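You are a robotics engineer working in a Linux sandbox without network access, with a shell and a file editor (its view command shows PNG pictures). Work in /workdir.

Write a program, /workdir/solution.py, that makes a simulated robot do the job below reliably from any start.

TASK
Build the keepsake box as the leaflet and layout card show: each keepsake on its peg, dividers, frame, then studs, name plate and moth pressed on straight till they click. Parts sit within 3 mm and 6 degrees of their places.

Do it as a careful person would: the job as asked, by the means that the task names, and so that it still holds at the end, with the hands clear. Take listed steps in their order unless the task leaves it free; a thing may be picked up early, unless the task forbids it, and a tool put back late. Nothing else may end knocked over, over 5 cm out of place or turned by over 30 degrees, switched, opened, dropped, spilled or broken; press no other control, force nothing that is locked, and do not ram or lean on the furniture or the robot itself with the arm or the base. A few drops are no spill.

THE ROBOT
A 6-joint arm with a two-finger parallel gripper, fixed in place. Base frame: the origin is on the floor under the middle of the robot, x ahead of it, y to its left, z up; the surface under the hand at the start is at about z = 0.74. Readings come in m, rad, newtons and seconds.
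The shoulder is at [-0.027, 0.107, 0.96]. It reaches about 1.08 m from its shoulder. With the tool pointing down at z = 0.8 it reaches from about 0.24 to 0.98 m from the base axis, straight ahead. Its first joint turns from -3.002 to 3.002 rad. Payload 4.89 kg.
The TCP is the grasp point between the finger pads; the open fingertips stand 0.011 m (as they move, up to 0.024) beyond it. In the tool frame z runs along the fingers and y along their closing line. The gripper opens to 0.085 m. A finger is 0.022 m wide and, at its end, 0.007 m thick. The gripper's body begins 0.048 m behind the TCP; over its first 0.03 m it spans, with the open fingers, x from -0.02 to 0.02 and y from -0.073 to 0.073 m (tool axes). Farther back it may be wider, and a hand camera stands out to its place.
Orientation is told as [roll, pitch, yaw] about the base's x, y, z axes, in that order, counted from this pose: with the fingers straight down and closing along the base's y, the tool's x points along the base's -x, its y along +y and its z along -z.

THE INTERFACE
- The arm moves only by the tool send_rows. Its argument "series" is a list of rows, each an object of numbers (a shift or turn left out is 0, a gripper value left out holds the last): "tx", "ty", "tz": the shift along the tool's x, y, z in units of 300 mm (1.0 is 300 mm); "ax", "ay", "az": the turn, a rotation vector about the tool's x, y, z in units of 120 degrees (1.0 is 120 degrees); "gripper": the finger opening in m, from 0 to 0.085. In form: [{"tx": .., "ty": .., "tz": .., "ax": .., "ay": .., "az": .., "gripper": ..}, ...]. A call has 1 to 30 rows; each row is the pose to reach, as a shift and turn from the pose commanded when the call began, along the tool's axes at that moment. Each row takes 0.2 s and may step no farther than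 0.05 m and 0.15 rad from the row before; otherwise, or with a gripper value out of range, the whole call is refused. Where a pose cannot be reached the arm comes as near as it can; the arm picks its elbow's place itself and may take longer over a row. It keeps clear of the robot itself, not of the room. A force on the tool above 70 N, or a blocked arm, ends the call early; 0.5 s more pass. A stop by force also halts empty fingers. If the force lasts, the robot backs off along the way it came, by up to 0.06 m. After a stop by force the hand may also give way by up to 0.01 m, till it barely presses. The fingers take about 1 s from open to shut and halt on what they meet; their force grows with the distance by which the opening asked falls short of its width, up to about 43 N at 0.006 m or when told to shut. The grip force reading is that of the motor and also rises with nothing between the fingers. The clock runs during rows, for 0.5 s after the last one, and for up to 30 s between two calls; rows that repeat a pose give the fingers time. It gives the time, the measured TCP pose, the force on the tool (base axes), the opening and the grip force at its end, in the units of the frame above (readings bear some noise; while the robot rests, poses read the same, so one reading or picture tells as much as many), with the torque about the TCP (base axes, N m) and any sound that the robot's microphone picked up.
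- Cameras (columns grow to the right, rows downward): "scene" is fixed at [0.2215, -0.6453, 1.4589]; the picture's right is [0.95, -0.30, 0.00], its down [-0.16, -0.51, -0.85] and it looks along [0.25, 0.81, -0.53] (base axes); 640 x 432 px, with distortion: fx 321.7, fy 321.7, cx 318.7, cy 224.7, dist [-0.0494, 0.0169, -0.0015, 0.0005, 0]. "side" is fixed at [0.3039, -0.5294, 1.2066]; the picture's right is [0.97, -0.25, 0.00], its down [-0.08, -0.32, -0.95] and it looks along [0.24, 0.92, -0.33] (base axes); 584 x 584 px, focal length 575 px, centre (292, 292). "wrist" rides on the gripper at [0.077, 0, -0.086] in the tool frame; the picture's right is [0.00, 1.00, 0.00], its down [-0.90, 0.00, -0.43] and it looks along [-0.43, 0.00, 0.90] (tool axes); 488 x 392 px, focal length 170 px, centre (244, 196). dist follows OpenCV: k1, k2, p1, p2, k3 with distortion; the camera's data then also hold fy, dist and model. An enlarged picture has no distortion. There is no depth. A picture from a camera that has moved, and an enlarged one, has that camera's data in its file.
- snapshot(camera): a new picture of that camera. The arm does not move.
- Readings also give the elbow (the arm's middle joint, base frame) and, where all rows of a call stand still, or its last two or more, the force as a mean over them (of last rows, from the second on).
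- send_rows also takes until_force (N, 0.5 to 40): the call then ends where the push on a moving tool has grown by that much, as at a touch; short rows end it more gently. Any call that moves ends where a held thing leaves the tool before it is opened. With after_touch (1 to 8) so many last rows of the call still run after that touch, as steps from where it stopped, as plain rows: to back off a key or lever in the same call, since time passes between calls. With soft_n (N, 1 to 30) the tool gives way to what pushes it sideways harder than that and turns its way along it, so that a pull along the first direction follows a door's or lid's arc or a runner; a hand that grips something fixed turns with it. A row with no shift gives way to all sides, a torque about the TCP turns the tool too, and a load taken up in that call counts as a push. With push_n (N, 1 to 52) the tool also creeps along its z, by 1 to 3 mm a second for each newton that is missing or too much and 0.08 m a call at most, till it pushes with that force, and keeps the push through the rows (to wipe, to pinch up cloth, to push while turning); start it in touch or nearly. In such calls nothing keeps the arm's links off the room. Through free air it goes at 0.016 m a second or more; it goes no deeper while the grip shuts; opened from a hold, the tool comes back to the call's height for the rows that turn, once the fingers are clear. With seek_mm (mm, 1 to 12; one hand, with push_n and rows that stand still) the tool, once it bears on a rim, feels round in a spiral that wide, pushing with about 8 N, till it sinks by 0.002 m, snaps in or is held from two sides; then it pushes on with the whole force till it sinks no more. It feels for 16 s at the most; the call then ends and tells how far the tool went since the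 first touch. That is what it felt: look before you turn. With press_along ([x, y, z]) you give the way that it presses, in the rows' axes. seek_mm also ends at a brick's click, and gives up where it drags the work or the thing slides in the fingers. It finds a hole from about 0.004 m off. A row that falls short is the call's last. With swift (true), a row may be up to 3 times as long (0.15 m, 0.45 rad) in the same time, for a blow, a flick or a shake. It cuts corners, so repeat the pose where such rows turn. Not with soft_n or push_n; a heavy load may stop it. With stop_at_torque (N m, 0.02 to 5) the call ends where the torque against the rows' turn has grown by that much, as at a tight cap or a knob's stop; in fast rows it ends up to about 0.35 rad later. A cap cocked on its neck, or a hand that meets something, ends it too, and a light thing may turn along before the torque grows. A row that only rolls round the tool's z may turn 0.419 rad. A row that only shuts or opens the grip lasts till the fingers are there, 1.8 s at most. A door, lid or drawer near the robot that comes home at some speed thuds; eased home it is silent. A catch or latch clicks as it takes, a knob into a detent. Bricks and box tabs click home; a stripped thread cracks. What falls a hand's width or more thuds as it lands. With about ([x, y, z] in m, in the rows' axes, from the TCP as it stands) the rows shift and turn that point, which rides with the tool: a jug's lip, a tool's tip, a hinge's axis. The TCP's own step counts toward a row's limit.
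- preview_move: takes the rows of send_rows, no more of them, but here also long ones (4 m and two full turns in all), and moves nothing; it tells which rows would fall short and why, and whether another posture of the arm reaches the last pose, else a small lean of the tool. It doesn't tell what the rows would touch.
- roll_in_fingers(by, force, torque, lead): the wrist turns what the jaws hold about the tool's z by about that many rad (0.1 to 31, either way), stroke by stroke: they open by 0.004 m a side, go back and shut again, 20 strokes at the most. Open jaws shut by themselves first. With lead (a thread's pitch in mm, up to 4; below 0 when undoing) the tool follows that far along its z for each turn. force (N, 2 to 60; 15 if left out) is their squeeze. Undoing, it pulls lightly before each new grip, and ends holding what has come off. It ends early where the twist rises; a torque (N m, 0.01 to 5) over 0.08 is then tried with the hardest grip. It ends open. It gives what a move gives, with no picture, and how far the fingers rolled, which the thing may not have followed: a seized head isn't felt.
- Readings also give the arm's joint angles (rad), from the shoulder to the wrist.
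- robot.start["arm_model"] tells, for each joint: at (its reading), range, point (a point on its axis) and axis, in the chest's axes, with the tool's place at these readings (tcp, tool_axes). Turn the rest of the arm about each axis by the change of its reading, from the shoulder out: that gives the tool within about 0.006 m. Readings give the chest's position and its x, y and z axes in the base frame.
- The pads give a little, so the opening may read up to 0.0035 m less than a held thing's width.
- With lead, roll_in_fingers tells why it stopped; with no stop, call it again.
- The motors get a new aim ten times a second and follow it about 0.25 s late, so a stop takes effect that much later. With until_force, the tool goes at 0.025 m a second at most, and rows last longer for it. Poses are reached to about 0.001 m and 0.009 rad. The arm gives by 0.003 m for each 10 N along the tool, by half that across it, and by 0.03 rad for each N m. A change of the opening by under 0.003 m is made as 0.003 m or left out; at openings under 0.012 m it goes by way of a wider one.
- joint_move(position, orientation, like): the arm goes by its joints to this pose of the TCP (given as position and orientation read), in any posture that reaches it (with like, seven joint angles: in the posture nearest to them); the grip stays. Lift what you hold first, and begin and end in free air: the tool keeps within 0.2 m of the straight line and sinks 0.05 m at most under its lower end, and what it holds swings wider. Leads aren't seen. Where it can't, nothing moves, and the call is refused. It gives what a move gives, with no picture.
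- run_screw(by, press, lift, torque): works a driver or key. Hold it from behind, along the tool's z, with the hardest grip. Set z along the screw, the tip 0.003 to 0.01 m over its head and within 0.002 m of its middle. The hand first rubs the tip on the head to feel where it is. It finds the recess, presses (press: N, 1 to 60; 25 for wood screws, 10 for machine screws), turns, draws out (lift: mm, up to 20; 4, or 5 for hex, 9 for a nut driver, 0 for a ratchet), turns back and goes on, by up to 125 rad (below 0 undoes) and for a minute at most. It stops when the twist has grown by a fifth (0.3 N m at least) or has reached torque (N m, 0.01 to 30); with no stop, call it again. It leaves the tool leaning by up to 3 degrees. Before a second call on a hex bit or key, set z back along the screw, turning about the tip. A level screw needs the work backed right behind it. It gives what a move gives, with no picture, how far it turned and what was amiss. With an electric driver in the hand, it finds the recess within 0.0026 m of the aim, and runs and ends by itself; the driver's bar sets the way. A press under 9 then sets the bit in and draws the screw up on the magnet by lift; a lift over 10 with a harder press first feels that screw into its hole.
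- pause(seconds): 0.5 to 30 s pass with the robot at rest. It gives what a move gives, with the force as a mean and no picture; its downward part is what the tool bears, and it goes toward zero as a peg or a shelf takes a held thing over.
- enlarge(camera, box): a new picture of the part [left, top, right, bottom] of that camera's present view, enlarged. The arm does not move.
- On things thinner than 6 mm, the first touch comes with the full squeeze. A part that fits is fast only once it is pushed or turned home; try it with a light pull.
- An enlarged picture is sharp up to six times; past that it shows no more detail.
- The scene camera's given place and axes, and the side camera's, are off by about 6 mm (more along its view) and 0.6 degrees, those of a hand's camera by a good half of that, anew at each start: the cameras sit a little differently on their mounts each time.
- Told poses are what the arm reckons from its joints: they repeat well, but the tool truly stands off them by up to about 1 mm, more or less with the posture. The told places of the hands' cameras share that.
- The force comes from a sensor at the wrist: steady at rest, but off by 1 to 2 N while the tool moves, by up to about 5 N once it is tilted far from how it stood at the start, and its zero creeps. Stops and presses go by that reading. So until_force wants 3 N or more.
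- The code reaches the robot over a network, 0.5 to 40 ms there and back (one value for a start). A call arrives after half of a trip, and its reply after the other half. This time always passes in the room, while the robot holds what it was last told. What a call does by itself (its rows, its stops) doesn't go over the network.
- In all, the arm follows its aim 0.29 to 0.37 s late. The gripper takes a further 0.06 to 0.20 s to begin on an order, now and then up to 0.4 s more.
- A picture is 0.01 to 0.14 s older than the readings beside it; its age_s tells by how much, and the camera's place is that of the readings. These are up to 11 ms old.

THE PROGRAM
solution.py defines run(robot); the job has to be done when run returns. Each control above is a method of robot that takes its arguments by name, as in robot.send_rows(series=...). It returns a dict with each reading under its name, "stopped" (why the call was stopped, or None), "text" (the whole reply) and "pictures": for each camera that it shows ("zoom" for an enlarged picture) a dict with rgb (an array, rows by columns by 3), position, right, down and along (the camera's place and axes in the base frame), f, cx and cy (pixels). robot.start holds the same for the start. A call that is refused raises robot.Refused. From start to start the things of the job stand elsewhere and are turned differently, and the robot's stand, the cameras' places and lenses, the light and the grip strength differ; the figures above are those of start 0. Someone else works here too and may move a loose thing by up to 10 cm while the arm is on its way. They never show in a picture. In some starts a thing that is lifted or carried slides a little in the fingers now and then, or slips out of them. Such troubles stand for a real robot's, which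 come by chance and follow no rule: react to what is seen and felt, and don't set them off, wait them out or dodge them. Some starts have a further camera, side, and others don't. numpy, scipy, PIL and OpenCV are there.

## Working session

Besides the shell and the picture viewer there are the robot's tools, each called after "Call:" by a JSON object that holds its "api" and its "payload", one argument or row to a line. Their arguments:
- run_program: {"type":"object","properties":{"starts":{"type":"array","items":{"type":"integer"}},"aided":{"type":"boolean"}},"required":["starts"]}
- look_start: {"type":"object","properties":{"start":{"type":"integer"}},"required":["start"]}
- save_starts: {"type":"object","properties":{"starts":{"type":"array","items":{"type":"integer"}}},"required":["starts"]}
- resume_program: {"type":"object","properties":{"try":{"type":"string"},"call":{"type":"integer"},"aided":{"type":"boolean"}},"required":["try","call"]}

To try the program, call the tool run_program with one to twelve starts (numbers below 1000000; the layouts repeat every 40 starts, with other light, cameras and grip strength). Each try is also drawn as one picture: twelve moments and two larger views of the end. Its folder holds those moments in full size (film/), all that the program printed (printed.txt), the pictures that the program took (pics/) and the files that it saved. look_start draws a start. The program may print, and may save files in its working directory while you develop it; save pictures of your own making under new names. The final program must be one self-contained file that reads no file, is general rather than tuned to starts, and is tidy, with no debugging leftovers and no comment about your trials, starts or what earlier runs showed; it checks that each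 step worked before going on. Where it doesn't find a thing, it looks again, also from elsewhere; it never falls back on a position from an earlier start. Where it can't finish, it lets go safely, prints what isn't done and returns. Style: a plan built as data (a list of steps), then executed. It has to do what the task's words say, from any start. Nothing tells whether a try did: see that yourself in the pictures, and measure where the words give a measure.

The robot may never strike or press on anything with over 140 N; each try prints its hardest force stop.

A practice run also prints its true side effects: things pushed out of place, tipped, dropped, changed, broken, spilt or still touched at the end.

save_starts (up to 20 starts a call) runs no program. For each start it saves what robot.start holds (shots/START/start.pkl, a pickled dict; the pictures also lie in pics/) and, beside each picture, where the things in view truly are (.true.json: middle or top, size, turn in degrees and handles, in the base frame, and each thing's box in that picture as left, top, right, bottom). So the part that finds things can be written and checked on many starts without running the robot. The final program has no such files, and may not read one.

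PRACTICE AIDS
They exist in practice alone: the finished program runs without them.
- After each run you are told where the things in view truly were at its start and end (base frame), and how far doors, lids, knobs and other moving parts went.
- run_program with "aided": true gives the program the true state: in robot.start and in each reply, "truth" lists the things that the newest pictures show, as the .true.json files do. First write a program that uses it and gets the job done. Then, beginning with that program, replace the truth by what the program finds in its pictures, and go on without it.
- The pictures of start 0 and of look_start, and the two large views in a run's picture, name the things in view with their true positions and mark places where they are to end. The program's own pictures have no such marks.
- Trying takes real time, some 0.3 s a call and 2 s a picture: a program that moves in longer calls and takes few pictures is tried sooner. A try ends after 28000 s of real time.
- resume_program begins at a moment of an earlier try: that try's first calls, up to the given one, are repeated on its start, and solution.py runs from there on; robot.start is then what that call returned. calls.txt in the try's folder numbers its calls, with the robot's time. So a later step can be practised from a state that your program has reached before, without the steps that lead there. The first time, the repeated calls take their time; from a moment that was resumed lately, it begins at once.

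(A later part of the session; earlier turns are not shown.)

```bash
cd /workdir; cat dev/p3_table.py dev/p4_kinds.py dev/p5_bench.py
```

```text
# ---------------------------------------------------------------- telling things from the table

BOARD_SLOPE = 64 * DEG
RACK_SLOTS = np.array([-52.5, -17.5, 17.5, 52.5])


def tones(rgb):
    """Colours as brightness, warmth and greenness; a change of light only adds to them."""
    r, g, b = np.moveaxis(np.log(np.asarray(rgb, np.float32) + 6), -1, 0)
    return np.stack([(r + g + b) / 3, r - b, g - (r + b) / 2], -1)


def disc(radius):
    return cv2.getStructuringElement(cv2.MORPH_ELLIPSE, (2 * int(radius) + 1,) * 2)


def against_table(colours, shown, table_tone, cell):
    """The tones counted from those of the bare table nearby, and where they stand out."""
    tone = tones(colours)
    bare = shown & (np.linalg.norm(tone[..., 1:] - table_tone[1:], axis=2) < 0.11)
    if bare.sum() < 100:
        return tone - table_tone, shown
    ground = np.median(tone[bare], axis=0)
    bare &= np.abs(tone[..., 0] - ground[0]) < 0.5
    for width in (40, 14):
        size = tuple(max(2, int(n * cell / 4)) for n in bare.shape[::-1])
        sums = np.dstack([(tone - ground) * bare[..., None], bare]).astype(np.float32)
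        sums = cv2.GaussianBlur(cv2.resize(sums, size, interpolation=cv2.INTER_AREA), (0, 0), width / 4)
        sums = cv2.resize(sums, bare.shape[::-1])
        ground = ground + sums[..., :3] / (sums[..., 3:] + 0.02)
        differs = tone - ground
        hue = np.linalg.norm(differs[..., 1:], axis=2)
        bare = shown & (hue < 0.09) & (differs[..., 0] < 0.18) & (differs[..., 0] > -0.3)
    return differs, shown & ((hue > 0.13) | (differs[..., 0] > 0.2) | (differs[..., 0] < -0.45))


@dataclass(eq=False)
class Blob:
    """A small thing seen on the table, not yet named."""
    pose: Pose
    size: np.ndarray
    area: float
    tone: np.ndarray
    slant: float
    is_not: set = field(default_factory=set)

    def block(self):
        half = np.maximum(self.size / 2, 10)
        return Block(self.pose, np.r_[half, 19], 0.8 * half.min())


def find_blobs(view, sheet, differs, stands_out, usable):
    """The small patches that stand out and lie well inside the usable part of the sheet."""
    mask = cv2.morphologyEx(stands_out.astype(np.uint8), cv2.MORPH_CLOSE, disc(2.5 / sheet.cell))
    mask = cv2.morphologyEx(mask, cv2.MORPH_OPEN, disc(2 / sheet.cell))
    inside = cv2.erode(usable.astype(np.uint8), disc(2), borderValue=0)
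    blobs = []
    for contour in cv2.findContours(mask, cv2.RETR_EXTERNAL, cv2.CHAIN_APPROX_NONE)[0]:
        area = cv2.contourArea(contour) * sheet.cell ** 2
        if not 60 < area < 2200 or not inside[contour[:, 0, 1], contour[:, 0, 0]].all():
            continue
        patch = cv2.drawContours(np.zeros_like(mask), [contour], 0, 1, -1) > 0
        points = sheet.point(*np.nonzero(patch)[::-1])
        middle = points.mean(0)
        pose = flat(middle, bearing(np.linalg.eigh(np.cov(points[:, :2].T))[1][:, 1]))
        size = np.ptp(pose.inv() @ points, axis=0)[:2]
        if size[0] < 80 and size[1] > 7:
            blobs.append(Blob(pose, size, area, differs[patch].mean(0), apart(middle, view.pose.p) / (view.pose.p - middle)[2]))
    return blobs


def overview(sheet, views, table_tone):
    """Joins views: where bare table was seen, and the tones in the nearest view."""
    points = sheet.points()
    bare, nearest, joined = np.zeros(points.shape[:2], np.uint8), np.inf, 0
    for view in views:
        colours, shown = sheet.draw(view)
        differs, stands_out = against_table(colours, shown, table_tone, sheet.cell)
        bare |= cv2.morphologyEx((shown & ~stands_out).astype(np.uint8), cv2.MORPH_OPEN, disc(3))
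        distance = np.linalg.norm(points - view.pose.p, axis=2) + 1e4 * ~shown
        joined = np.where((distance < nearest)[..., None], differs, joined)
        nearest = np.minimum(nearest, distance)
    _, labels, stats, _ = cv2.connectedComponentsWithStats(bare)
    return bare & (stats[labels, cv2.CC_STAT_AREA] * sheet.cell ** 2 > 10000), joined


def find_boards(sheet, bare, differs):
    """The leaflet and the card: long straight feet of big pale things that face the robot."""
    depth = int(60 / sheet.cell)
    hides = cv2.dilate(bare, np.ones((depth, 1)), anchor=(0, 0)) == 0
    pale = cv2.dilate(differs[..., 0], np.ones((6, 1)), anchor=(0, 0)) > 0.3
    rows, columns = np.nonzero((bare[:-1] > 0) & hides[1:] & pale[1:])
    feet = sheet.point(columns, rows)
    feet = feet[np.abs((sheet.pose.inv() @ feet)[:, 1] - 150) < 150]
    boards = []
    while len(feet):
        lines = [flat(p, sheet.pose.yaw + a * DEG) for p in feet[::10] for a in range(-36, 37)]
        line = max(lines, key=lambda line: (np.abs((feet - line.p) @ line.R[:, 1]) < 3).sum())
        x, y, _ = (line.inv() @ feet).T
        run = np.sort(x[np.abs(y) < 5])
        run = max(np.split(run, 1 + np.flatnonzero(np.diff(run) > 40)), key=len)
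        if len(run) * sheet.cell < 120:
            break
        feet = feet[(np.abs(y) > 12) | (x < run[0]) | (x > run[-1])]
        ends = (run[0] - 5, run[-1] + 5)
        boards += [block(ends, (0, 300), (-25, 0)).moved(line @ Pose(R=turn(BOARD_SLOPE * X))),
                   block(ends, (0, 200), (0, 4)).moved(line)]
    return boards


def frame_pattern(x, y):
    out = np.maximum(np.abs(x) - 111, np.abs(y) - 91)
    return np.where((out < 14) & (out > -40), (out < 0) & (out > -22), np.nan)


def rack_pattern(x, y):
    slot = np.abs(y[..., None] - RACK_SLOTS).min(-1) < 4
    return np.where((np.abs(x) < 78) & (np.abs(y) < 85), np.where((np.abs(x) < 22) & (np.abs(y) < 66), 1, 0.8 * slot), np.nan)


def tealness(differs):
    return np.clip(-differs[..., 1], 0, 0.3) * (differs[..., 2] > 0.1)


# ---------------------------------------------------------------- the parts

@dataclass
class Grip:
    """A way to hold a part: the tool's pose in the part's axes. Only an exact grip is fit for
    building; `down` gives the tool's axes for putting the part down, if they are to differ."""
    pose: Pose
    width: float
    play: float = 12.0
    cost: float = 0.0
    exact: bool = True
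    rock: float = 0.0
    down: np.ndarray = None

    @property
    def release(self):
        """The opening that lets go."""
        return max(self.width + 6, 12)

    def tool(self, part):
        """The tool's pose for a part at this pose; a part in a slot may be rocked about its foot."""
        return part @ Pose(R=turn(self.rock * X)) @ self.pose


def pinch(point, yaw, lean, width, inset=11.0, **options):
    """A grip in which the fingertips' edge passes through the point, `inset` from its lower end."""
    axes = tool_axes(yaw, lean)
    return Grip(Pose(point - axes @ (np.copysign(11 - inset, lean), 0, tip_length(width)), axes), width, **options)


def low_pinches(height, yaws, width, shifts=(0,), cost=0.0, exact=True):
    """Grips of a low thing, upright ones and leaning ones for reaching far."""
    for yaw, lean, shift, play in product(yaws, (0, 15, 25, 35, 45, -15, -30, -45), shifts, (12, 6)):
        inset = min(11, 2 / max(abs(np.sin(lean * DEG)), 0.01))
        point = shift * level(yaw) + (height + inset * abs(np.sin(lean * DEG))) * Z
        yield pinch(point, yaw, lean * DEG, width, inset, play=play, exact=exact and lean == 0 and shift == 0,
                    cost=cost + abs(lean) / 8 + abs(shift) / 2 + (12 - play) / 2)


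@dataclass(eq=False)
class Kind:
    """A sort of part. Its origin is the middle of its underside. It fits in `turns` ways round;
    `yaws` are the turns from which a first fit starts, none if its outline is round."""
    name: str
    shape: Body
    blocks: list
    grips: list
    turns: int
    looks: tuple = ()
    yaws: tuple = (0, np.pi)

    @property
    def height(self):
        return max(b.corners()[:, 2].max() for b in self.blocks)

    @cached_property
    def middle(self):
        return self.height / 2 * Z

    @property
    def is_round(self):
        return self.turns == ROUND

    def unlikeness(self, blob):
        flank = 0.8 * np.ptp(self.shape.points, axis=0)[1:].prod()
        seen = np.r_[blob.tone, np.sqrt(max(blob.area - flank * (blob.slant - 0.3), 0.6 * blob.area))]
        return min(np.linalg.norm((seen - look) / (0.16, 0.07, 0.04, 3.0)) for look in self.looks)

    @property
    def freedom(self):
        return SLIDE_AND_TURN if self.yaws else SLIDE

    def poses_like(self, pose):
        return [pose @ flat((0, 0, 0), 2 * np.pi * k / self.turns) for k in range(self.turns)]


@dataclass(eq=False)
class Part:
    kind: Kind
    pose: Pose

    def blocks(self):
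        return [b.moved(self.pose) for b in self.kind.blocks]

    def corners(self, margin=0.0):
        return np.vstack([Block(b.pose, b.half + margin).corners() for b in self.blocks()])

    def points(self):
        return self.pose @ self.kind.shape.points

    @property
    def middle(self):
        return self.pose @ self.kind.middle

    def turned(self, vector):
        """The part turned about its middle, in its own axes."""
        return Part(self.kind, self.pose @ Pose(self.kind.middle, turn(vector)) @ Pose(-self.kind.middle))

    def sits_at(self, seat):
        """Whether it is at the seat, in one of the ways that it fits."""
        return (apart(self.pose.p, seat.p) < 2.5 and abs(self.pose.p[2] - seat.p[2]) < 3
                and self.pose.tilt < (14 if self.kind.is_round else 4) * DEG
                and (self.kind.is_round or abs(wrap(self.pose.yaw - seat.yaw, 2 * np.pi / self.kind.turns)) < 5 * DEG))


ROUND = 24


def round_kind(name, profile, width, looks, tips=1.5, lobes=0.0):
    blocks = [post(0, 0, max(r, s), (low, high)) for (r, low), (s, high) in zip(profile, profile[1:]) if high > low]
    yaws = np.arange(ROUND) * 2 * np.pi / ROUND
    return Kind(name, lathe(profile, lobes), blocks, list(low_pinches(tips, yaws, width, (0, -6, 6))), ROUND, looks,
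                tuple(yaws[:4]) if lobes else ())


def divider_kind(name, length):
    grips = []
    for yaw, lean, shift, rock, depth in product((0, np.pi), (0, -20, 20, -35, 35), (0, -24, 24, -36, 36, -50, 50, -66, 66),
                                                 (0, -4, 4), (24, 17, 12, 8)):
        grip = pinch(np.array((shift, 0, 31 - depth)), yaw, lean * DEG, 3, play=9, rock=rock * DEG,
                     cost=abs(lean) / 6 + abs(shift) / 12 + abs(rock) + (24 - depth) / 2.5)
        near_end = (grip.pose @ CAMERA).inv() @ (31 * Z - length / 2 * level(yaw))
        grip.cost += 4 * (abs(near_end[1]) > near_end[2])
        grips.append(grip)
    slab = block((-length / 2, length / 2), (-1.5, 1.5), (0, 31))
    return Kind(name, Body([slab.corners()], key=(1, 0, -1)), [slab], grips, 2)


def frame_kind():
    rails = ([block((-111, 111), (s * 69, s * 91), (0, 12)) for s in (-1, 1)] +
             [block((s * 89, s * 111), (-91, 91), (0, 12)) for s in (-1, 1)])
    grips = []
    for side, flip, shift, lean in product(range(4), (0, np.pi), (0, -30, 30), (0, -20, 20)):
        point = flat((0, 0, 0), side * np.pi / 2) @ (shift, 100 if side % 2 else 80, 1.5 + 11 * abs(np.sin(lean * DEG)))
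        grips.append(pinch(point, side * np.pi / 2 + flip, lean * DEG, 22, play=14, exact=lean == 0,
                           cost=3 * (side % 2) + abs(shift) / 8 + abs(lean) / 8))
    top = rectangle(111, 91, 12, trim=3) + rectangle(89, 69, 12, sign=-1, trim=3)
    return Kind("frame", Wire(top, key=(-1, 1, 0.3)), rails, grips, 2)


def plate_kind():
    plan = [(np.array((27.2, 4.8)) + 4.5 * level(a)[:2]) * (sx, sy)
            for sx, sy, a in product((-1, 1), (-1, 1), np.linspace(0, np.pi / 2, 5))]
    grips = [*low_pinches(1.5, (0, np.pi), 18.7, (0, -12, 12, -24, 24)),
             *low_pinches(1.5, (-np.pi / 2, np.pi / 2), 63, cost=2, exact=False)]
    return Kind("name plate", Body([prism(plan, (0, 10))], key=(1, 0, -1)), [block((-32, 32), (-9.5, 9.5), (0, 11))],
                grips, 1, [(0.17, 0.59, -0.03, 37)])


def moth_kind():
    fore = [(1, -1.5), (2.5, 5.5), (5.9, 9.6), (11, 12.8), (17.2, 14.5), (19.8, 11.5), (19.8, 6.7), (17.7, 1.7), (13.8, -1.8)]
    hind = [(1, -2.4), (13.8, -2), (16.2, -6), (16.2, -9.8), (12.9, -13.5), (8.8, -15), (4.7, -12.3), (1.7, -8.2)]
    wings = [prism(np.array(wing) * (s, 1), (9.3, 12.3)) for wing in (fore, hind) for s in (-1, 1)]
    trunk = prism([(0, -11.7), (-1.8, -1.5), (1.8, -1.5), (-1.8, 8.8), (1.8, 8.8), (0, 9.8)], (9, 12))
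    hub = lathe([(7, 0), (7, 9)]).points
    grips = [*low_pinches(1.5, (0, np.pi), 29.6),
             *low_pinches(1.5, (-np.pi / 2, np.pi / 2), 40, (-6, 6), cost=2, exact=False)]
    return Kind("moth", Body(wings + [trunk, hub], key=(1, 0, -1)),
                [block((-20, 20), (-15, 14.5), (9, 12.5), 4), post(0, 0, 7, (0, 9))], grips, 1, [(-0.27, 0.86, 0.16, 31)])


REEL = round_kind("reel", [(12, 0), (12, 2.4), (11.4, 3), (11.4, 25), (12, 25.6), (12, 28)], 24,
                  [(0.27, 0.61, -0.02, 27.5)])
THIMBLE = round_kind("thimble", [(10, 0), (10, 2), (9.3, 3.7), (8.1, 18), (6.2, 21.4), (4.8, 22.1), (0, 23)], 18.2,
                     [(0.35, 0.14, -0.01, 13), (0, 0.1, 0, 20)], tips=4)
BEAD = round_kind("bead", [(7, 0), (10.5, 3), (11.9, 6.7), (12, 10), (11.9, 13.3), (10.5, 17), (7, 20)], 23.8,
                  [(-0.1, -0.7, -0.09, 22.5), (0, -0.4, -0.07, 23.5)])
PAWN = round_kind("pawn", [(11, 0), (11, 8), (7, 11), (4, 17), (7, 18.6), (3.7, 20.4), (6, 23), (6, 26), (2.5, 29)],
                  22, [(-0.66, 0.1, -0.02, 19)])
FLOWER = round_kind("flower", [(9.1, 0), (11.3, 4.4), (12, 14.5), (8.3, 15.5), (7.6, 19.8), (4.6, 20), (3.1, 23)], 23.5,
                    [(0.32, 0.36, -0.28, 23.7)], lobes=0.065)
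BELL = round_kind("bell", [(12, 0), (11.8, 1.5), (9, 6.2), (8.3, 15), (6.1, 19), (2.5, 20.7), (2.5, 24), (4, 26), (2, 28.6)],
                  17.7, [(-0.28, 0.74, 0.15, 21)], tips=6.5)
ACORN = round_kind("acorn", [(7.3, 0), (10.4, 2.6), (11.1, 8.7), (9.5, 9), (9.6, 16.6), (7.1, 22.6), (1.6, 26.8)], 21.8,
                   [(-0.28, 0.72, -0.04, 21.4)])
PULL = round_kind("pull", [(8.5, 0), (8.5, 3), (6.5, 6), (7, 12), (12, 15), (12, 21), (7, 25)], 23.5,
                  [(0.78, 0.14, -0.01, 23)])
BOBBIN = round_kind("bobbin", [(10, 0), (10, 2.4), (9.4, 3), (9.4, 18), (10, 18.6), (10, 21)], 20, [(0.2, 0.5, 0.08, 22.4)])
STUD = round_kind("stud", [(8, 0), (8, 8.7), (6.3, 10.2), (0, 11)], 16.1, [(0.42, 0.13, -0.01, 13.5)])
LONG, SHORT = divider_kind("long divider", 199), divider_kind("short divider", 159)
FRAME, PLATE, MOTH = frame_kind(), plate_kind(), moth_kind()
DIVIDERS, CAPS = (LONG, SHORT), (STUD, PLATE, MOTH)
REVERSIBLE = (REEL, BEAD, BOBBIN, FRAME)
SMALL_KINDS = (REEL, THIMBLE, BEAD, PAWN, FLOWER, BELL, ACORN, PULL, BOBBIN) + CAPS


LETTERING = (
    "##..##.#####.#####.####...###...##...##..##.#####.####.",
    "##.###.#####.#####.#####.#####..###..##.##..#####.####.",
    "#####..##....##....##.##.##.##..###..##.##..##....##.#.",
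    "#####..####..####..##.##.###....###..####...####..###..",
    "#####..#####.#####.#####.#####.##.#..####...####..####.",
    "#####..####..####..####....###.##.##.#####..##......###",
    "######.##....##....##....#..##.#####.##.##..##....#..##",
    "##..##.#####.#####.##....#####.#####.##..##.#####.#####",
    "##..##.#####.#####.##.....###.##...#.##..##.#####..###.",
)


def lettering_score(view, pose):
    """How well the name plate's lettering reads if the plate lies about at this pose."""
    colours, _ = Sheet(pose @ Pose(10.5 * Z), (61, 14), 0.25).draw(view)
    wanted = np.array([[mark == "#" for mark in row] for row in LETTERING[::-1]], np.float32)
    return cv2.matchTemplate(colours[..., 2], cv2.resize(wanted, None, fx=4, fy=4), cv2.TM_CCOEFF_NORMED).max()


# ---------------------------------------------------------------- what stands on the table

TALLEST = 30.0


def clearance(points, blocks, enough=20.0):
    """The least distance from the points to the blocks, up to `enough`."""
    low, high = points.min(0), points.max(0)
    for b in blocks:
        extent = np.abs(b.pose.R) @ b.half + max(enough, 0)
        if (b.pose.p - extent < high).all() and (b.pose.p + extent > low).all():
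            enough = min(enough, b.distance(points).min())
    return enough


BODY_POINTS = np.vstack([b.skin(12) for b in BODY_BLOCKS])


@lru_cache(maxsize=None)
def hand_points(gap):
    return np.vstack([b.skin(3.5 if b.pose.p[2] > -15 else 6) for b in finger_blocks(gap)] + [BODY_POINTS])


class Bench:
    """The box, what is built into it so far, and all else that was seen on the table."""

    def __init__(self, box, table_tone):
        self.box, self.table_tone = box, table_tone
        self.z = box.p[2]
        self.sheet = Sheet(box @ Pose((0, 120, 0)), (1400, 800), 2.0)
        self.bare = self.elbow_room = self.rack = None
        self.boards, self.built, self.loose, self.blobs = [], [], [], []

    def rack_blocks(self):
        return [block((-23, 23), (-68, 68), (0, 17)).moved(self.rack)] if self.rack else []

    def known_blocks(self, without=None):
        parts = [b for part in self.built + self.loose if part is not without for b in part.blocks()]
        return self.boards + [b.moved(self.box) for b in BOX_BLOCKS] + self.rack_blocks() + parts

    def blocks(self, without=None):
        return self.known_blocks(without) + [b.block() for b in self.blobs]

    def room(self, tool, gap, blocks, enough=6.0):
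        """The hand's clearance at this pose; far below 0 if the arm cannot get there or lift from there."""
        if not (reachable(tool) and reachable(tool + 25 * Z)):
            return -99.0
        points, joints = tool @ hand_points(round(gap)), wrist_joints(tool)
        if points[:, 2].min() < self.z - 1 or joints[:, 2].min() < self.z + 80 or clearance(joints, blocks, 75) < 75:
            return -99.0
        return clearance(points, blocks, enough)

    def headroom(self, points):
        """How high the lowest of the points is over whatever is, or may be put, under or near it."""
        tops = np.vstack([b.skin(6) for b in self.blocks() if b.corners()[:, 2].max() > self.z + TALLEST])
        cells = [tuple(((p[:, :2] - self.box.p[:2]) // 6 + 200).astype(int).clip(0, 399).T) for p in (tops, points)]
        heights = np.full((400, 400), self.z + TALLEST)
        np.maximum.at(heights, cells[0], tops[:, 2])
        return (points[:, 2] - cv2.dilate(heights, disc(3))[cells[1]]).min()

    def map_out(self, views):
        """Finds the table, the leaflet, the card, the rack and the frame in wide views."""
        self.bare, differs = overview(self.sheet, views, self.table_tone)
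        self.elbow_room = cv2.distanceTransform(self.bare, cv2.DIST_L2, 3) * self.sheet.cell
        self.boards = find_boards(self.sheet, self.bare, differs)
        yaws = np.arange(0, 180, 3) * DEG
        if self.rack is None:
            rack, score = spot(self.sheet, np.clip(differs[..., 1], 0, 0.6), rack_pattern, 120, yaws)
            self.rack = rack if score > 0.55 else None
        if not any(part.kind is FRAME for part in self.built):
            frame, score = spot(self.sheet, tealness(differs), frame_pattern, 165, yaws)
            self.loose = [part for part in self.loose if part.kind is not FRAME] + [Part(FRAME, frame)] * (score > 0.6)

    def scan(self, view, middle, size):
        """Renews the list of small things in the part of the table that the view shows."""
        sheet = Sheet(flat((*middle[:2], self.z + 10), self.box.yaw), size, 1.0)
        colours, shown = sheet.draw(view)
        differs, stands_out = against_table(colours, shown, self.table_tone, sheet.cell)
        hidden = Body([Block(b.pose, b.half + 2.5).corners() for b in self.known_blocks()]).mask(view, Pose())
        hidden = view.sample(view.project(sheet.points()), hidden) > 0
        found = [b for b in find_blobs(view, sheet, differs, stands_out & ~hidden, shown) if self.on_table(b.pose.p)]
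        in_view = cv2.erode((shown & ~hidden).astype(np.uint8), disc(16), borderValue=0)
        for old in self.blobs[:]:
            twin = min(found, key=lambda new: apart(new.pose.p, old.pose.p), default=None)
            if twin and apart(twin.pose.p, old.pose.p) < 14:
                twin.is_not = old.is_not
                self.blobs.remove(old)
            elif sheet.value(in_view, old.pose.p):
                self.blobs.remove(old)
        self.blobs += found

    def on_table(self, point):
        """Whether bare table was seen on both sides of the point, one way or the other."""
        sides = [[any(self.sheet.value(self.bare, point + s * d * way) for d in range(12, 60, 4)) for s in (-1, 1)]
                 for way in self.box.R.T[:2]]
        return np.sum(sides) >= 2

    def is_free(self, points, blocks, margin):
        """Whether there is bare table under the points and for this far round them."""
        return (all(self.sheet.value(self.elbow_room, point) > margin for point in points)
                and clearance(points, blocks, margin) >= margin)

    def free_spots(self, near, radius):
        """Places with bare table all round that are easy to reach, the nearest first."""
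        blocks = self.blocks()
        spots = [p for p in self.sheet.points()[::12, ::12].reshape(-1, 3)
                 if 480 < apart(p, SHOULDER) < 830 and self.is_free(p[None] + 5 * Z, blocks, radius)]
        return sorted(spots, key=lambda p: apart(p, near))
```

```bash
cd /workdir; cat dev/p6_look.py dev/p6_search.py
```

```text
# ---------------------------------------------------------------- moving about and looking

CALIBRATION_VIEWS = (((0, -40, 330), (90, 0, 0)), ((30, 0, 300), (10, 0, 22)), ((-30, 0, 300), (10, 10, -22)),
                     ((0, -30, 300), (90, -15, 0)), ((30, 0, 300), (170, 10, 22)), ((-30, 0, 300), (170, 0, -22)),
                     ((0, -20, 220), (90, 5, 0)))
TILES = ((-135, -60), (-405, -60), (-405, 200), (-135, 200), (135, 200), (405, 200), (405, -60), (135, -60))
TILE, BOX_PATCH = (350, 330), (290, 250)


@dataclass
class Record:
    """How a patch of the table looked, to tell later on what has changed there."""
    sheet: Sheet
    view: View


class Scout:
    """Carries the hand over the table and finds things with its camera."""

    def __init__(self, robot):
        self.hand = Hand(robot)
        self.eye = Eye(robot, self.hand)
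        self.bench = self.held = self.box_record = self.tile_records = None

    def travel(self, goal, gap=None):
        """Goes up, over everything on the way, and down to the goal."""
        hand = self.hand
        points = hand_points(round(max(hand.gap, gap or 0)))[::5]
        if self.held:
            points = np.vstack([points] + [b.skin(6) for b in self.held.blocks()])
        ends = [hand.aim, goal]
        for _ in range(3):
            line = path(*ends, 12)
            lack = 12 - self.bench.headroom(np.vstack([pose @ points for pose in ends[:1] + line]))
            if lack < 1:
                break
            low = min(pose.p[2] for pose in ends)
            line = [pose.at_height(low) for pose in ends[:1] + line]
            cruise = low + 12 - self.bench.headroom(np.vstack([pose @ points for pose in line]))
            ends = [within_reach(pose.at_height(max(pose.p[2], cruise))) for pose in ends]
        step = 25 if self.held else 40
        if ends[0].p[2] > hand.aim.p[2] + 1:
            hand.move(ends[0], step=step)
        hand.move(ends[1], ends[1], goal, step=step, gap=gap)

    def travel_round(self, goal):
        """Carries the held part to the goal by a way that does not cross the box."""
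        box, held = self.bench.box, self.held
        points = np.vstack([hand_points(round(self.hand.gap))[::5], held.corners()])
        start, end = (box.inv() @ (pose @ held.pose.p) for pose in (self.hand.aim, goal))
        stations = [np.array((x, y, end[2])) for x, y in product((-150, end[0], 150), (-130, end[1], 108))]
        tools = [goal + box.R @ (station - end) for station in stations]
        usable = [i for i, tool in enumerate(tools) if reachable(tool) and self.bench.headroom(tool @ points) > 8]

        def cost(way):
            line = [start, *(stations[i] for i in way), end]
            return sum(apart(a, b) * (1 + 30 * (np.abs(np.linspace(a, b, 40)[:, :2]) < (120, 100)).all(1).mean()) + 1
                       for a, b in zip(line, line[1:]))

        for i in min((way for n in range(4) for way in permutations(usable, n)), key=cost):
            self.travel(tools[i])
        self.travel(goal)

    def vantages(self, point, height, margin):
        """Tool poses from which the camera sees the point from about this height, the plainest first."""
        blocks = self.bench.blocks()
        others = [b for b in blocks if b.distance(point + 10 * Z) > 0]
        outward = bearing(point - SHOULDER)
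        choices = sorted(product(range(-150, 151, 30), (0, 15, 30), (0.3, 0.5, 0.7), (0, 50, 120)),
                         key=lambda c: abs(c[0]) / 60 + c[1] / 30 + 6 * c[2] + c[3] / 20)
        for yaw, lean, slant, higher in choices:
            way = outward + yaw * DEG
            sight = (height + higher) * (Z - slant * level(way))
            tool = camera_at(point + sight, tool_axes(way, lean * DEG))
            if (clearance(point + np.linspace(12, 100, 20)[:, None] * sight / sight[2], others) > margin
                    and self.bench.room(tool, WIDEST, blocks, 15) >= 15):
                yield tool
        yield within_reach(camera_at(point + HIGH * Z, tool_axes(outward)))

    def look_from_above(self, point, height):
        self.travel(next(self.vantages(point, height, 9)), WIDEST)

    def look_all_round(self, point, height, radius):
        """Four views of the point from directions that lie far apart."""
        tools = list(self.vantages(point, height, 2))
        sights = unit(np.array([tool @ CAMERA.p for tool in tools]) - point)
        chosen = [0]
        for _ in range(3):
            spread = np.linalg.norm(sights[:, None] - sights[chosen], axis=2).min(1)
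            chosen.append(np.argmax(spread - np.linspace(0, 0.25, len(tools))))
        views = []
        for i in sorted(set(chosen), key=lambda i: posture(tools[i])[2]):
            self.travel(tools[i], WIDEST)
            views.append(self.eye.near(point + 10 * Z, radius))
        return views

    def record(self, middle, size):
        """Takes a picture of a patch of the table from straight above it."""
        box = self.bench.box
        self.travel(within_reach(camera_at(middle + box.R @ (0, -30, HIGH), tool_axes(box.yaw + np.pi / 2))), WIDEST)
        sheet = Sheet(Pose(middle + 10 * Z, box.R), size, 1.0)
        return Record(sheet, self.eye.close(sheet.pose @ (np.array(list(product((-1, 1), (-1, 1), (0,)))) * (*size, 0) / 2)))

    def record_box(self):
        self.box_record = self.record(self.bench.box.p, BOX_PATCH)

    def get_bearings(self):
        """Finds the box, and from several views of it how the camera sits."""
        hand, eye = self.hand, self.eye
        box = find_box(hand, eye)
        views = []
        for place, (yaw, lean, side) in CALIBRATION_VIEWS:
            hand.move(camera_at(box @ place, tool_axes(box.yaw + yaw * DEG, lean * DEG, side * DEG)))
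            views.append(eye.close(box @ BOX_CORNERS))
        box = calibrate(eye, views, box)
        hand.move(camera_at(box @ (0, -30, HIGH), tool_axes(box.yaw + np.pi / 2)))
        view = eye.wide()
        ring = view.project(box @ np.array(list(product(range(-150, 151, 5), (-130, 130), (0,)))))
        self.bench = Bench(box, np.median(tones(view.sample(ring)[view.sees(ring)]), axis=0))

    def survey(self):
        """Looks over the whole table, tile by tile."""
        records, wide = [], []
        for x, y in TILES:
            records.append(self.record(self.bench.box @ (x, y, 0), TILE))
            wide.append(self.eye.wide())
        self.bench.map_out(wide)
        if self.bench.rack:
            self.look_at_rack()
        for record in records:
            self.bench.scan(record.view, record.sheet.pose.p, TILE)
        self.tile_records = self.tile_records or records

    def look_round(self, point):
        """Looks again at what stands within a hand's length of the point."""
        self.look_from_above(point, 340)
        self.bench.scan(self.eye.near(point, 150), point, (300, 300))

    def search_table(self, kind):
        bench = self.bench
        for _ in range(10):
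            likely = [b for b in bench.blobs if kind not in b.is_not and kind.unlikeness(b) < 5]
            if not likely:
                break
            point = min(likely, key=kind.unlikeness).pose.p
            self.look_from_above(point - 10 * Z, 190)
            bench.scan(self.eye.near(point, 85), point, (170, 170))
            blob = min(bench.blobs, key=lambda b: apart(b.pose.p, point), default=None)
            if blob is None or apart(blob.pose.p, point) > 14:
                self.look_round(point - 10 * Z)
                continue
            part = recognise(self.eye.near(blob.pose.p, 42), blob, kind, bench.z)
            if part:
                bench.blobs.remove(blob)
                bench.loose.append(part)
                return part
            blob.is_not.add(kind)
        return None

    def look_at_rack(self):
        """Renews the list of dividers that stand in the rack. Gives the view."""
        bench = self.bench
        self.look_from_above(bench.rack.p, 260)
        view = self.eye.near(bench.rack.p + 20 * Z, 125)
        bench.loose = [part for part in bench.loose if part.kind not in DIVIDERS]
        for y in RACK_SLOTS:
            seeds = [bench.rack @ Pose((0, y + aside, 5)) for aside in (0, -4, 4, -8, 8)]
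            fits = {k: best_fit([view], k.shape, seeds, SLIDE_AND_TURN, (4, 2.5, 1.2)) for k in DIVIDERS}
            best = max(fits, key=lambda k: fits[k][1] ** 2 * k.blocks[0].half[0])
            if fits[best][1] > 0.3:
                bench.loose.append(Part(best, fits[best][0]))
        return view

    def search_rack(self, kind):
        bench = self.bench
        if bench.rack:
            bench.scan(self.look_at_rack(), bench.rack.p, (280, 220))
        return min((part for part in bench.loose if part.kind is kind),
                   key=lambda part: apart(part.pose.p, SHOULDER), default=None)

    def search_frame(self, kind):
        for part in self.bench.loose:
            if part.kind is kind:
                self.look_from_above(part.pose.p, 300)
                view = self.eye.near(part.pose.p, 175)
                part.pose, share = best_fit([view], kind.shape, around(part.pose, 5), SLIDE_AND_TURN, (7, 4, 2))
                self.bench.scan(view, part.pose.p, (340, 340))
                if share > 0.5:
                    return part
        return None


def recognise(view, blob, kind, table):
    """The part that the blob is, if a close view shows it to be of this kind."""
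    start, scores = blob.pose.at_height(table), {}
    for other in SMALL_KINDS:
        if other.unlikeness(blob) < 5:
            seeds = [start @ flat((0, 0, 0), yaw) for yaw in other.yaws] or [start]
            pose, _ = best_fit([view], other.shape, seeds, other.freedom, (5, 3, 1.5))
            pose, share = fine_fit(view, other.shape, pose, other.freedom)
            scores[other] = (share - 0.08 * other.unlikeness(blob), pose)
    if kind not in scores or scores[kind][0] < max(0.3, max(s for s, _ in scores.values()) - 0.1):
        return None
    pose = scores[kind][1]
    if kind is PLATE:
        pose = max((pose, pose @ flat((0, 0, 0), np.pi)), key=lambda way: lettering_score(view, way))
    return Part(kind, pose)


# ---------------------------------------------------------------- finding a part that has gone astray

HOLE = Wire([(2.9 * level(a), 2.9 * level(a + np.pi / 6), -level(a + np.pi / 12)) for a in np.arange(12) * np.pi / 6],
            key=(1, 1, 1))


def changes(before, after, table_tone):
    """The middles of the small patches in which something has appeared since the earlier record."""
    sheet = before.sheet
    (old, seen), (new, shown) = sheet.draw(before.view), sheet.draw(after.view)
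    _, stands_out = against_table(new, shown, table_tone, sheet.cell)
    old, new, shown = tones(old), tones(new), shown & seen
    new -= np.median((new - old)[shown], axis=0)
    differs = np.linalg.norm(np.maximum(0, np.maximum(new - cv2.dilate(old, disc(1)), cv2.erode(old, disc(1)) - new))
                             / (0.14, 0.07, 0.05), axis=2)
    mask = cv2.morphologyEx((shown & stands_out & (differs > 1)).astype(np.uint8), cv2.MORPH_OPEN, disc(1))
    count, labels, stats, _ = cv2.connectedComponentsWithStats(cv2.morphologyEx(mask, cv2.MORPH_CLOSE, disc(3)))
    middles = []
    for i in range(1, count):
        if 50 < stats[i, cv2.CC_STAT_AREA] < 3000:
            rows, columns = np.nonzero(labels == i)
            middles.append(np.average(sheet.point(columns, rows), 0, np.minimum(differs[rows, columns], 4) ** 2))
    return middles


def edge_maps(view, reach):
    """For eight directions, one under the other: how clear an edge lies across it within reach of each pixel."""
    gx, gy = (cv2.Sobel(view.smooth, -1, *order) / 8 for order in ((1, 0), (0, 1)))
    slopes = np.array([np.linalg.norm(gx * np.cos(a) + gy * np.sin(a), axis=2) for a in np.arange(8) * np.pi / 8], np.float32)
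    clear = np.maximum(slopes - 1.5 * np.roll(slopes, 4, 0), 0)
    return np.vstack([cv2.GaussianBlur(cv2.dilate(c / (c + 3), disc(reach)) * view.open, (0, 0), reach / 2) for c in clear])


def comb(views, kind, middles):
    """Tries a small part in every attitude with its middle at each of these points. Gives the
    poses whose outlines meet the most edges."""
    centre = middles.mean(0)
    rolls = np.arange(0, 181 if kind.is_round or kind is PLATE else 360, 22.5)
    pitches = (0,) if kind.is_round else (0, -18, 18) if kind is PLATE else (0, -35, 35)
    attitudes = [(roll, pitch, yaw) for roll, pitch, yaw in product(rolls, pitches, range(0, 360, 10 if kind is PLATE else 20))
                 if not (kind.is_round and roll % 180 == 0 and yaw > 40 or kind is PLATE and yaw >= 180)]
    outline = Body(kind.shape.pieces, pitch=2.0)
    seen = [(view, edge_maps(view, 1.2 * view.scale(centre)), view.project(middles),
             np.array([view.scale(p) for p in middles]) / view.scale(centre)) for view in views]
    found = []
    for R in Rotation.from_euler("xyz", attitudes, degrees=True).as_matrix():
        pose, score = Pose(centre - R @ kind.middle, R), 0
        for view, maps, places, sizes in seen:
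            points, normals = outline.outline(view, pose)
            offsets = view.project(pose @ points) - view.project(centre)
            uv = np.clip(places[:, None] + sizes[:, None, None] * offsets, 0, PICTURE - 1).astype(np.float32)
            uv[..., 1] += np.round(np.arctan2(normals[:, 1], normals[:, 0]) * 8 / np.pi) % 8 * PICTURE[1]
            score = score + cv2.remap(maps, uv, None, cv2.INTER_NEAREST).mean(1)
        found.append((score.max(), pose + (middles[score.argmax()] - centre)))
    return [pose for _, pose in sorted(found, key=lambda f: -f[0])[:24]]


def marks(views, part):
    """How far the hole underneath, and any lettering on top, are seen where they should be."""
    total = 0.0
    facing = [(part.pose.R[:, 2] @ unit(view.pose.p - part.middle), view) for view in views]
    below = [view for towards, view in facing if towards < -0.3]
    if below:
        total += fit(below, HOLE, part.pose, FREE[:3], (1.0, 0.6))[1] - 0.45
    if part.kind is PLATE:
        total += 2 * max((lettering_score(view, part.pose) - 0.45 for towards, view in facing if towards > 0.3), default=0)
    return total


def locate_small(views, kind, middles, bench):
    """The likeliest pose of a small part whose middle is at one of these points, and the share that fits."""
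    supports = bench.known_blocks()
    found = []
    for start in comb(views, kind, middles):
        pose, share = fit(views, kind.shape, start, FREE, (2.5, 1.5, 1.0, 0.7))
        part = Part(kind, pose)
        flips = [np.pi * axis for axis in (X, Y, Z)] if kind is PLATE else [np.pi * X] * (kind is STUD)
        for way in [part] + [part.turned(flip) for flip in flips]:
            if way is not part and kind is STUD:
                way.pose, share = fit(views, kind.shape, way.pose, FREE, (2.5, 1.0, 0.7))
            points = way.points()
            afloat = min(points[:, 2].min() - bench.z, max(0.0, clearance(points, supports) - 1))
            found.append((share + 0.25 * marks(views, way) - 0.03 * np.clip(abs(afloat) - 0.8, 0, 8), way))
    score, part = max(found, key=lambda f: f[0])
    return part, score


def hue_map(view, kind, bench):
    """1 where the view shows the hue of a big part that nothing known explains, -1 where it shows another."""
    warmth, green = np.moveaxis(tones(view.smooth)[..., 1:] - bench.table_tone[1:], -1, 0)
    like = (warmth < -0.08) & (green > 0.12) if kind is FRAME else (warmth > 0.24) & (green < -0.005)
    known = [b for part in bench.built + bench.loose for b in part.blocks()] + bench.rack_blocks()
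    explained = Body([Block(b.pose, b.half + 1.0).corners() for b in known]).mask(view, Pose())
    return (np.where(like, 1.0 - 0.9 * explained, -0.7) * view.open).astype(np.float32)


def locate_big(views, kind, point, bench):
    """The likeliest pose of a divider or the frame near the point, and the share that fits."""
    if kind is FRAME:
        points = Wire(rectangle(105, 85, 6) + rectangle(95, 75, 6), pitch=22).points
        normal, spread, steps = Z, (0.3, 0.3), (0.06, 0.06, 0.1)
    else:
        half = kind.blocks[0].half[0]
        points = np.array(list(product(np.linspace(4 - half, half - 4, 16), (0,), (-12, -4, 4, 12))))
        normal, spread, steps = Y, (np.pi / 2, 0.25), (0.3, 0.06, 0.1)
    maps = [cv2.GaussianBlur(hue_map(view, kind, bench), (0, 0), 2.5 * view.scale(point)) for view in views]

    def score(trials):
        axes = Rotation.from_euler("xyz", trials[:, 3:]).as_matrix()
        placed = trials[:, None, :3] + points @ axes.transpose(0, 2, 1)
        total = -0.1 * np.maximum(bench.z - placed[..., 2].min(1), 0)
        for view, image in zip(views, maps):
            sight = view.pose.p - trials[:, :3]
            area = (np.abs((axes @ normal * unit(sight)).sum(1)) + 0.1) * 300 ** 2 / (sight ** 2).sum(1)
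            total += area * view.sample(view.project(placed), image).mean(1)
        return total

    random, found = np.random.default_rng(0), []
    for _ in range(4):
        trials = np.r_[point[:2], bench.z + 35, 0, 0, 0] + random.uniform(-1, 1, (24000, 6)) * (120, 120, 35, *spread, np.pi / 2)
        for size in 0.75 ** np.arange(12):
            best = trials[np.argsort(-score(trials))[:60]]
            trials = np.r_[best, best.repeat(40, 0) + size * random.normal(size=(2400, 6)) * (14, 14, 10, *steps)]
        R = Rotation.from_euler("xyz", best[0, 3:]).as_matrix()
        pose = Pose(best[0, :3] - R @ kind.middle, R)
        found.append(best_fit(views, kind.shape, [pose + k * Z for k in (0, -3, 3)], FREE, (4, 2.5, 1.5, 0.8)))
    pose, share = max(found, key=lambda f: f[1])
    part = Part(kind, pose)
    if kind in DIVIDERS:
        part = max(part, part.turned(np.pi * X), key=lambda way: slot_contrast(views, way))
    return part, share


def slot_contrast(views, part):
    """How plainly a divider's two slots show where they should be."""
    offset, heights = (32.2, (19, 29)) if part.kind is LONG else (25.5, (2, 12))
    spots = np.array(list(product((-offset, offset), (0,), np.linspace(*heights, 5))))
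    total = 0.0
    for view in views:
        if abs(part.pose.R[:, 1] @ unit(view.pose.p - part.middle)) > 0.4:
            line = [tones(view.sample(view.project(part.pose @ (spots + d * X)))) for d in range(-7, 8)]
            total += np.linalg.norm(np.array(line[5:10]) - (line[0] + line[-1]) / 2, axis=2).mean(1).max()
    return total + 0.05 * part.pose.R[2, 2]


class Finder(Scout):
    """Finds loose parts. `astray` is where the part in work was last had, if it has got away."""

    def __init__(self, robot):
        super().__init__(robot)
        self.astray = None

    def find(self, kind):
        """A loose part of this kind, newly measured."""
        usual = self.search_table if kind in SMALL_KINDS else self.search_frame if kind is FRAME else self.search_rack
        if self.astray is not None:
            part = self.search_near(kind, self.astray, 130)
            if part:
                return part
            self.look_round(np.r_[self.astray[:2], self.bench.z])
        part = usual(kind)
        if not part:
            self.survey()
            for blob in self.bench.blobs:
                blob.is_not.clear()
            part = usual(kind) or self.search_everywhere(kind)
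        if not part:
            raise Stuck("it was not found")
        return part

    def search_near(self, kind, point, radius):
        """Examines what has newly come to lie within about this distance of the point."""
        if kind not in SMALL_KINDS:
            return self.examine_big(kind, point)
        leads, box = [], self.bench.box
        for before in [self.box_record] + self.tile_records:
            sheet = before.sheet
            if np.linalg.norm(np.maximum(np.abs(sheet.pose.inv() @ point)[:2] - np.array(sheet.size) / 2 + 30, 0)) < radius:
                after = self.record(sheet.pose.p - 10 * Z, sheet.size)
                for middle in changes(before, after, self.bench.table_tone):
                    in_box = (np.abs(box.inv() @ middle)[:2] < np.array(BOX_PATCH) / 2 - 15).all()
                    if in_box == (before is self.box_record) and all(apart(middle, other) > 12 for other, _ in leads):
                        leads.append((middle, after.view))
        for middle, view in sorted(leads, key=lambda lead: apart(lead[0], point))[:5]:
            part = self.examine_small(kind, middle, view.pose.p)
            if part:
                return part
        return None

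    def search_everywhere(self, kind):
        bench = self.bench
        if kind in SMALL_KINDS:
            tries = (self.examine_small(kind, blob.pose.p, blob.pose.p + HIGH * Z)
                     for blob in sorted(bench.blobs, key=kind.unlikeness)[:6])
            return self.search_near(kind, bench.box.p, 2000) or next(filter(None, tries), None)
        places = [bench.box.p] + [bench.box @ (x, y, 0) for x, y in TILES]
        return next(filter(None, (self.examine_big(kind, place) for place in places)), None)

    def examine_small(self, kind, lead, camera):
        """Looks from all sides for a small part on the line from the camera through the lead."""
        bench = self.bench
        line = lead + (np.arange(4, 80, 2)[:, None] + bench.z - lead[2]) * (camera - lead) / (camera - lead)[2]
        middles = (line[:, None] + np.array(list(product(range(-12, 13, 2), range(-12, 13, 2), (0,))))).reshape(-1, 3)
        gaps = np.min([middles[:, 2] - bench.z] + [b.distance(middles) for b in bench.known_blocks()], 0)
        middles = middles[(gaps > 1) & (gaps < 17)]
        views = self.look_all_round(np.median(middles, 0) - 10 * Z, 190, 48)
        part, score = locate_small(views, kind, middles, bench)
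        return self.take_note(part) if score > 0.45 else None

    def examine_big(self, kind, point):
        point = np.r_[point[:2], self.bench.z + 15]
        part, share = locate_big(self.look_all_round(point, 330, 190), kind, point, self.bench)
        return self.take_note(part) if share > 0.35 else None

    def take_note(self, part):
        """Lists a part that was found astray, and renews what is known of its neighbours."""
        bench = self.bench
        if part.kind in REVERSIBLE and part.pose.tilt > np.pi / 2:
            part = part.turned(np.pi * X)
        if part.kind not in DIVIDERS and abs(part.pose.p[2] - bench.z) < 2 and part.pose.tilt < (
                3 if part.kind is FRAME else 14) * DEG:
            part.pose = flat((*part.middle[:2], bench.z), part.pose.yaw)
        bench.loose.append(part)
        bench.blobs = [blob for blob in bench.blobs if blob.block().distance(part.middle) > 0]
        self.look_round(np.r_[part.middle[:2], bench.z])
        return part
```

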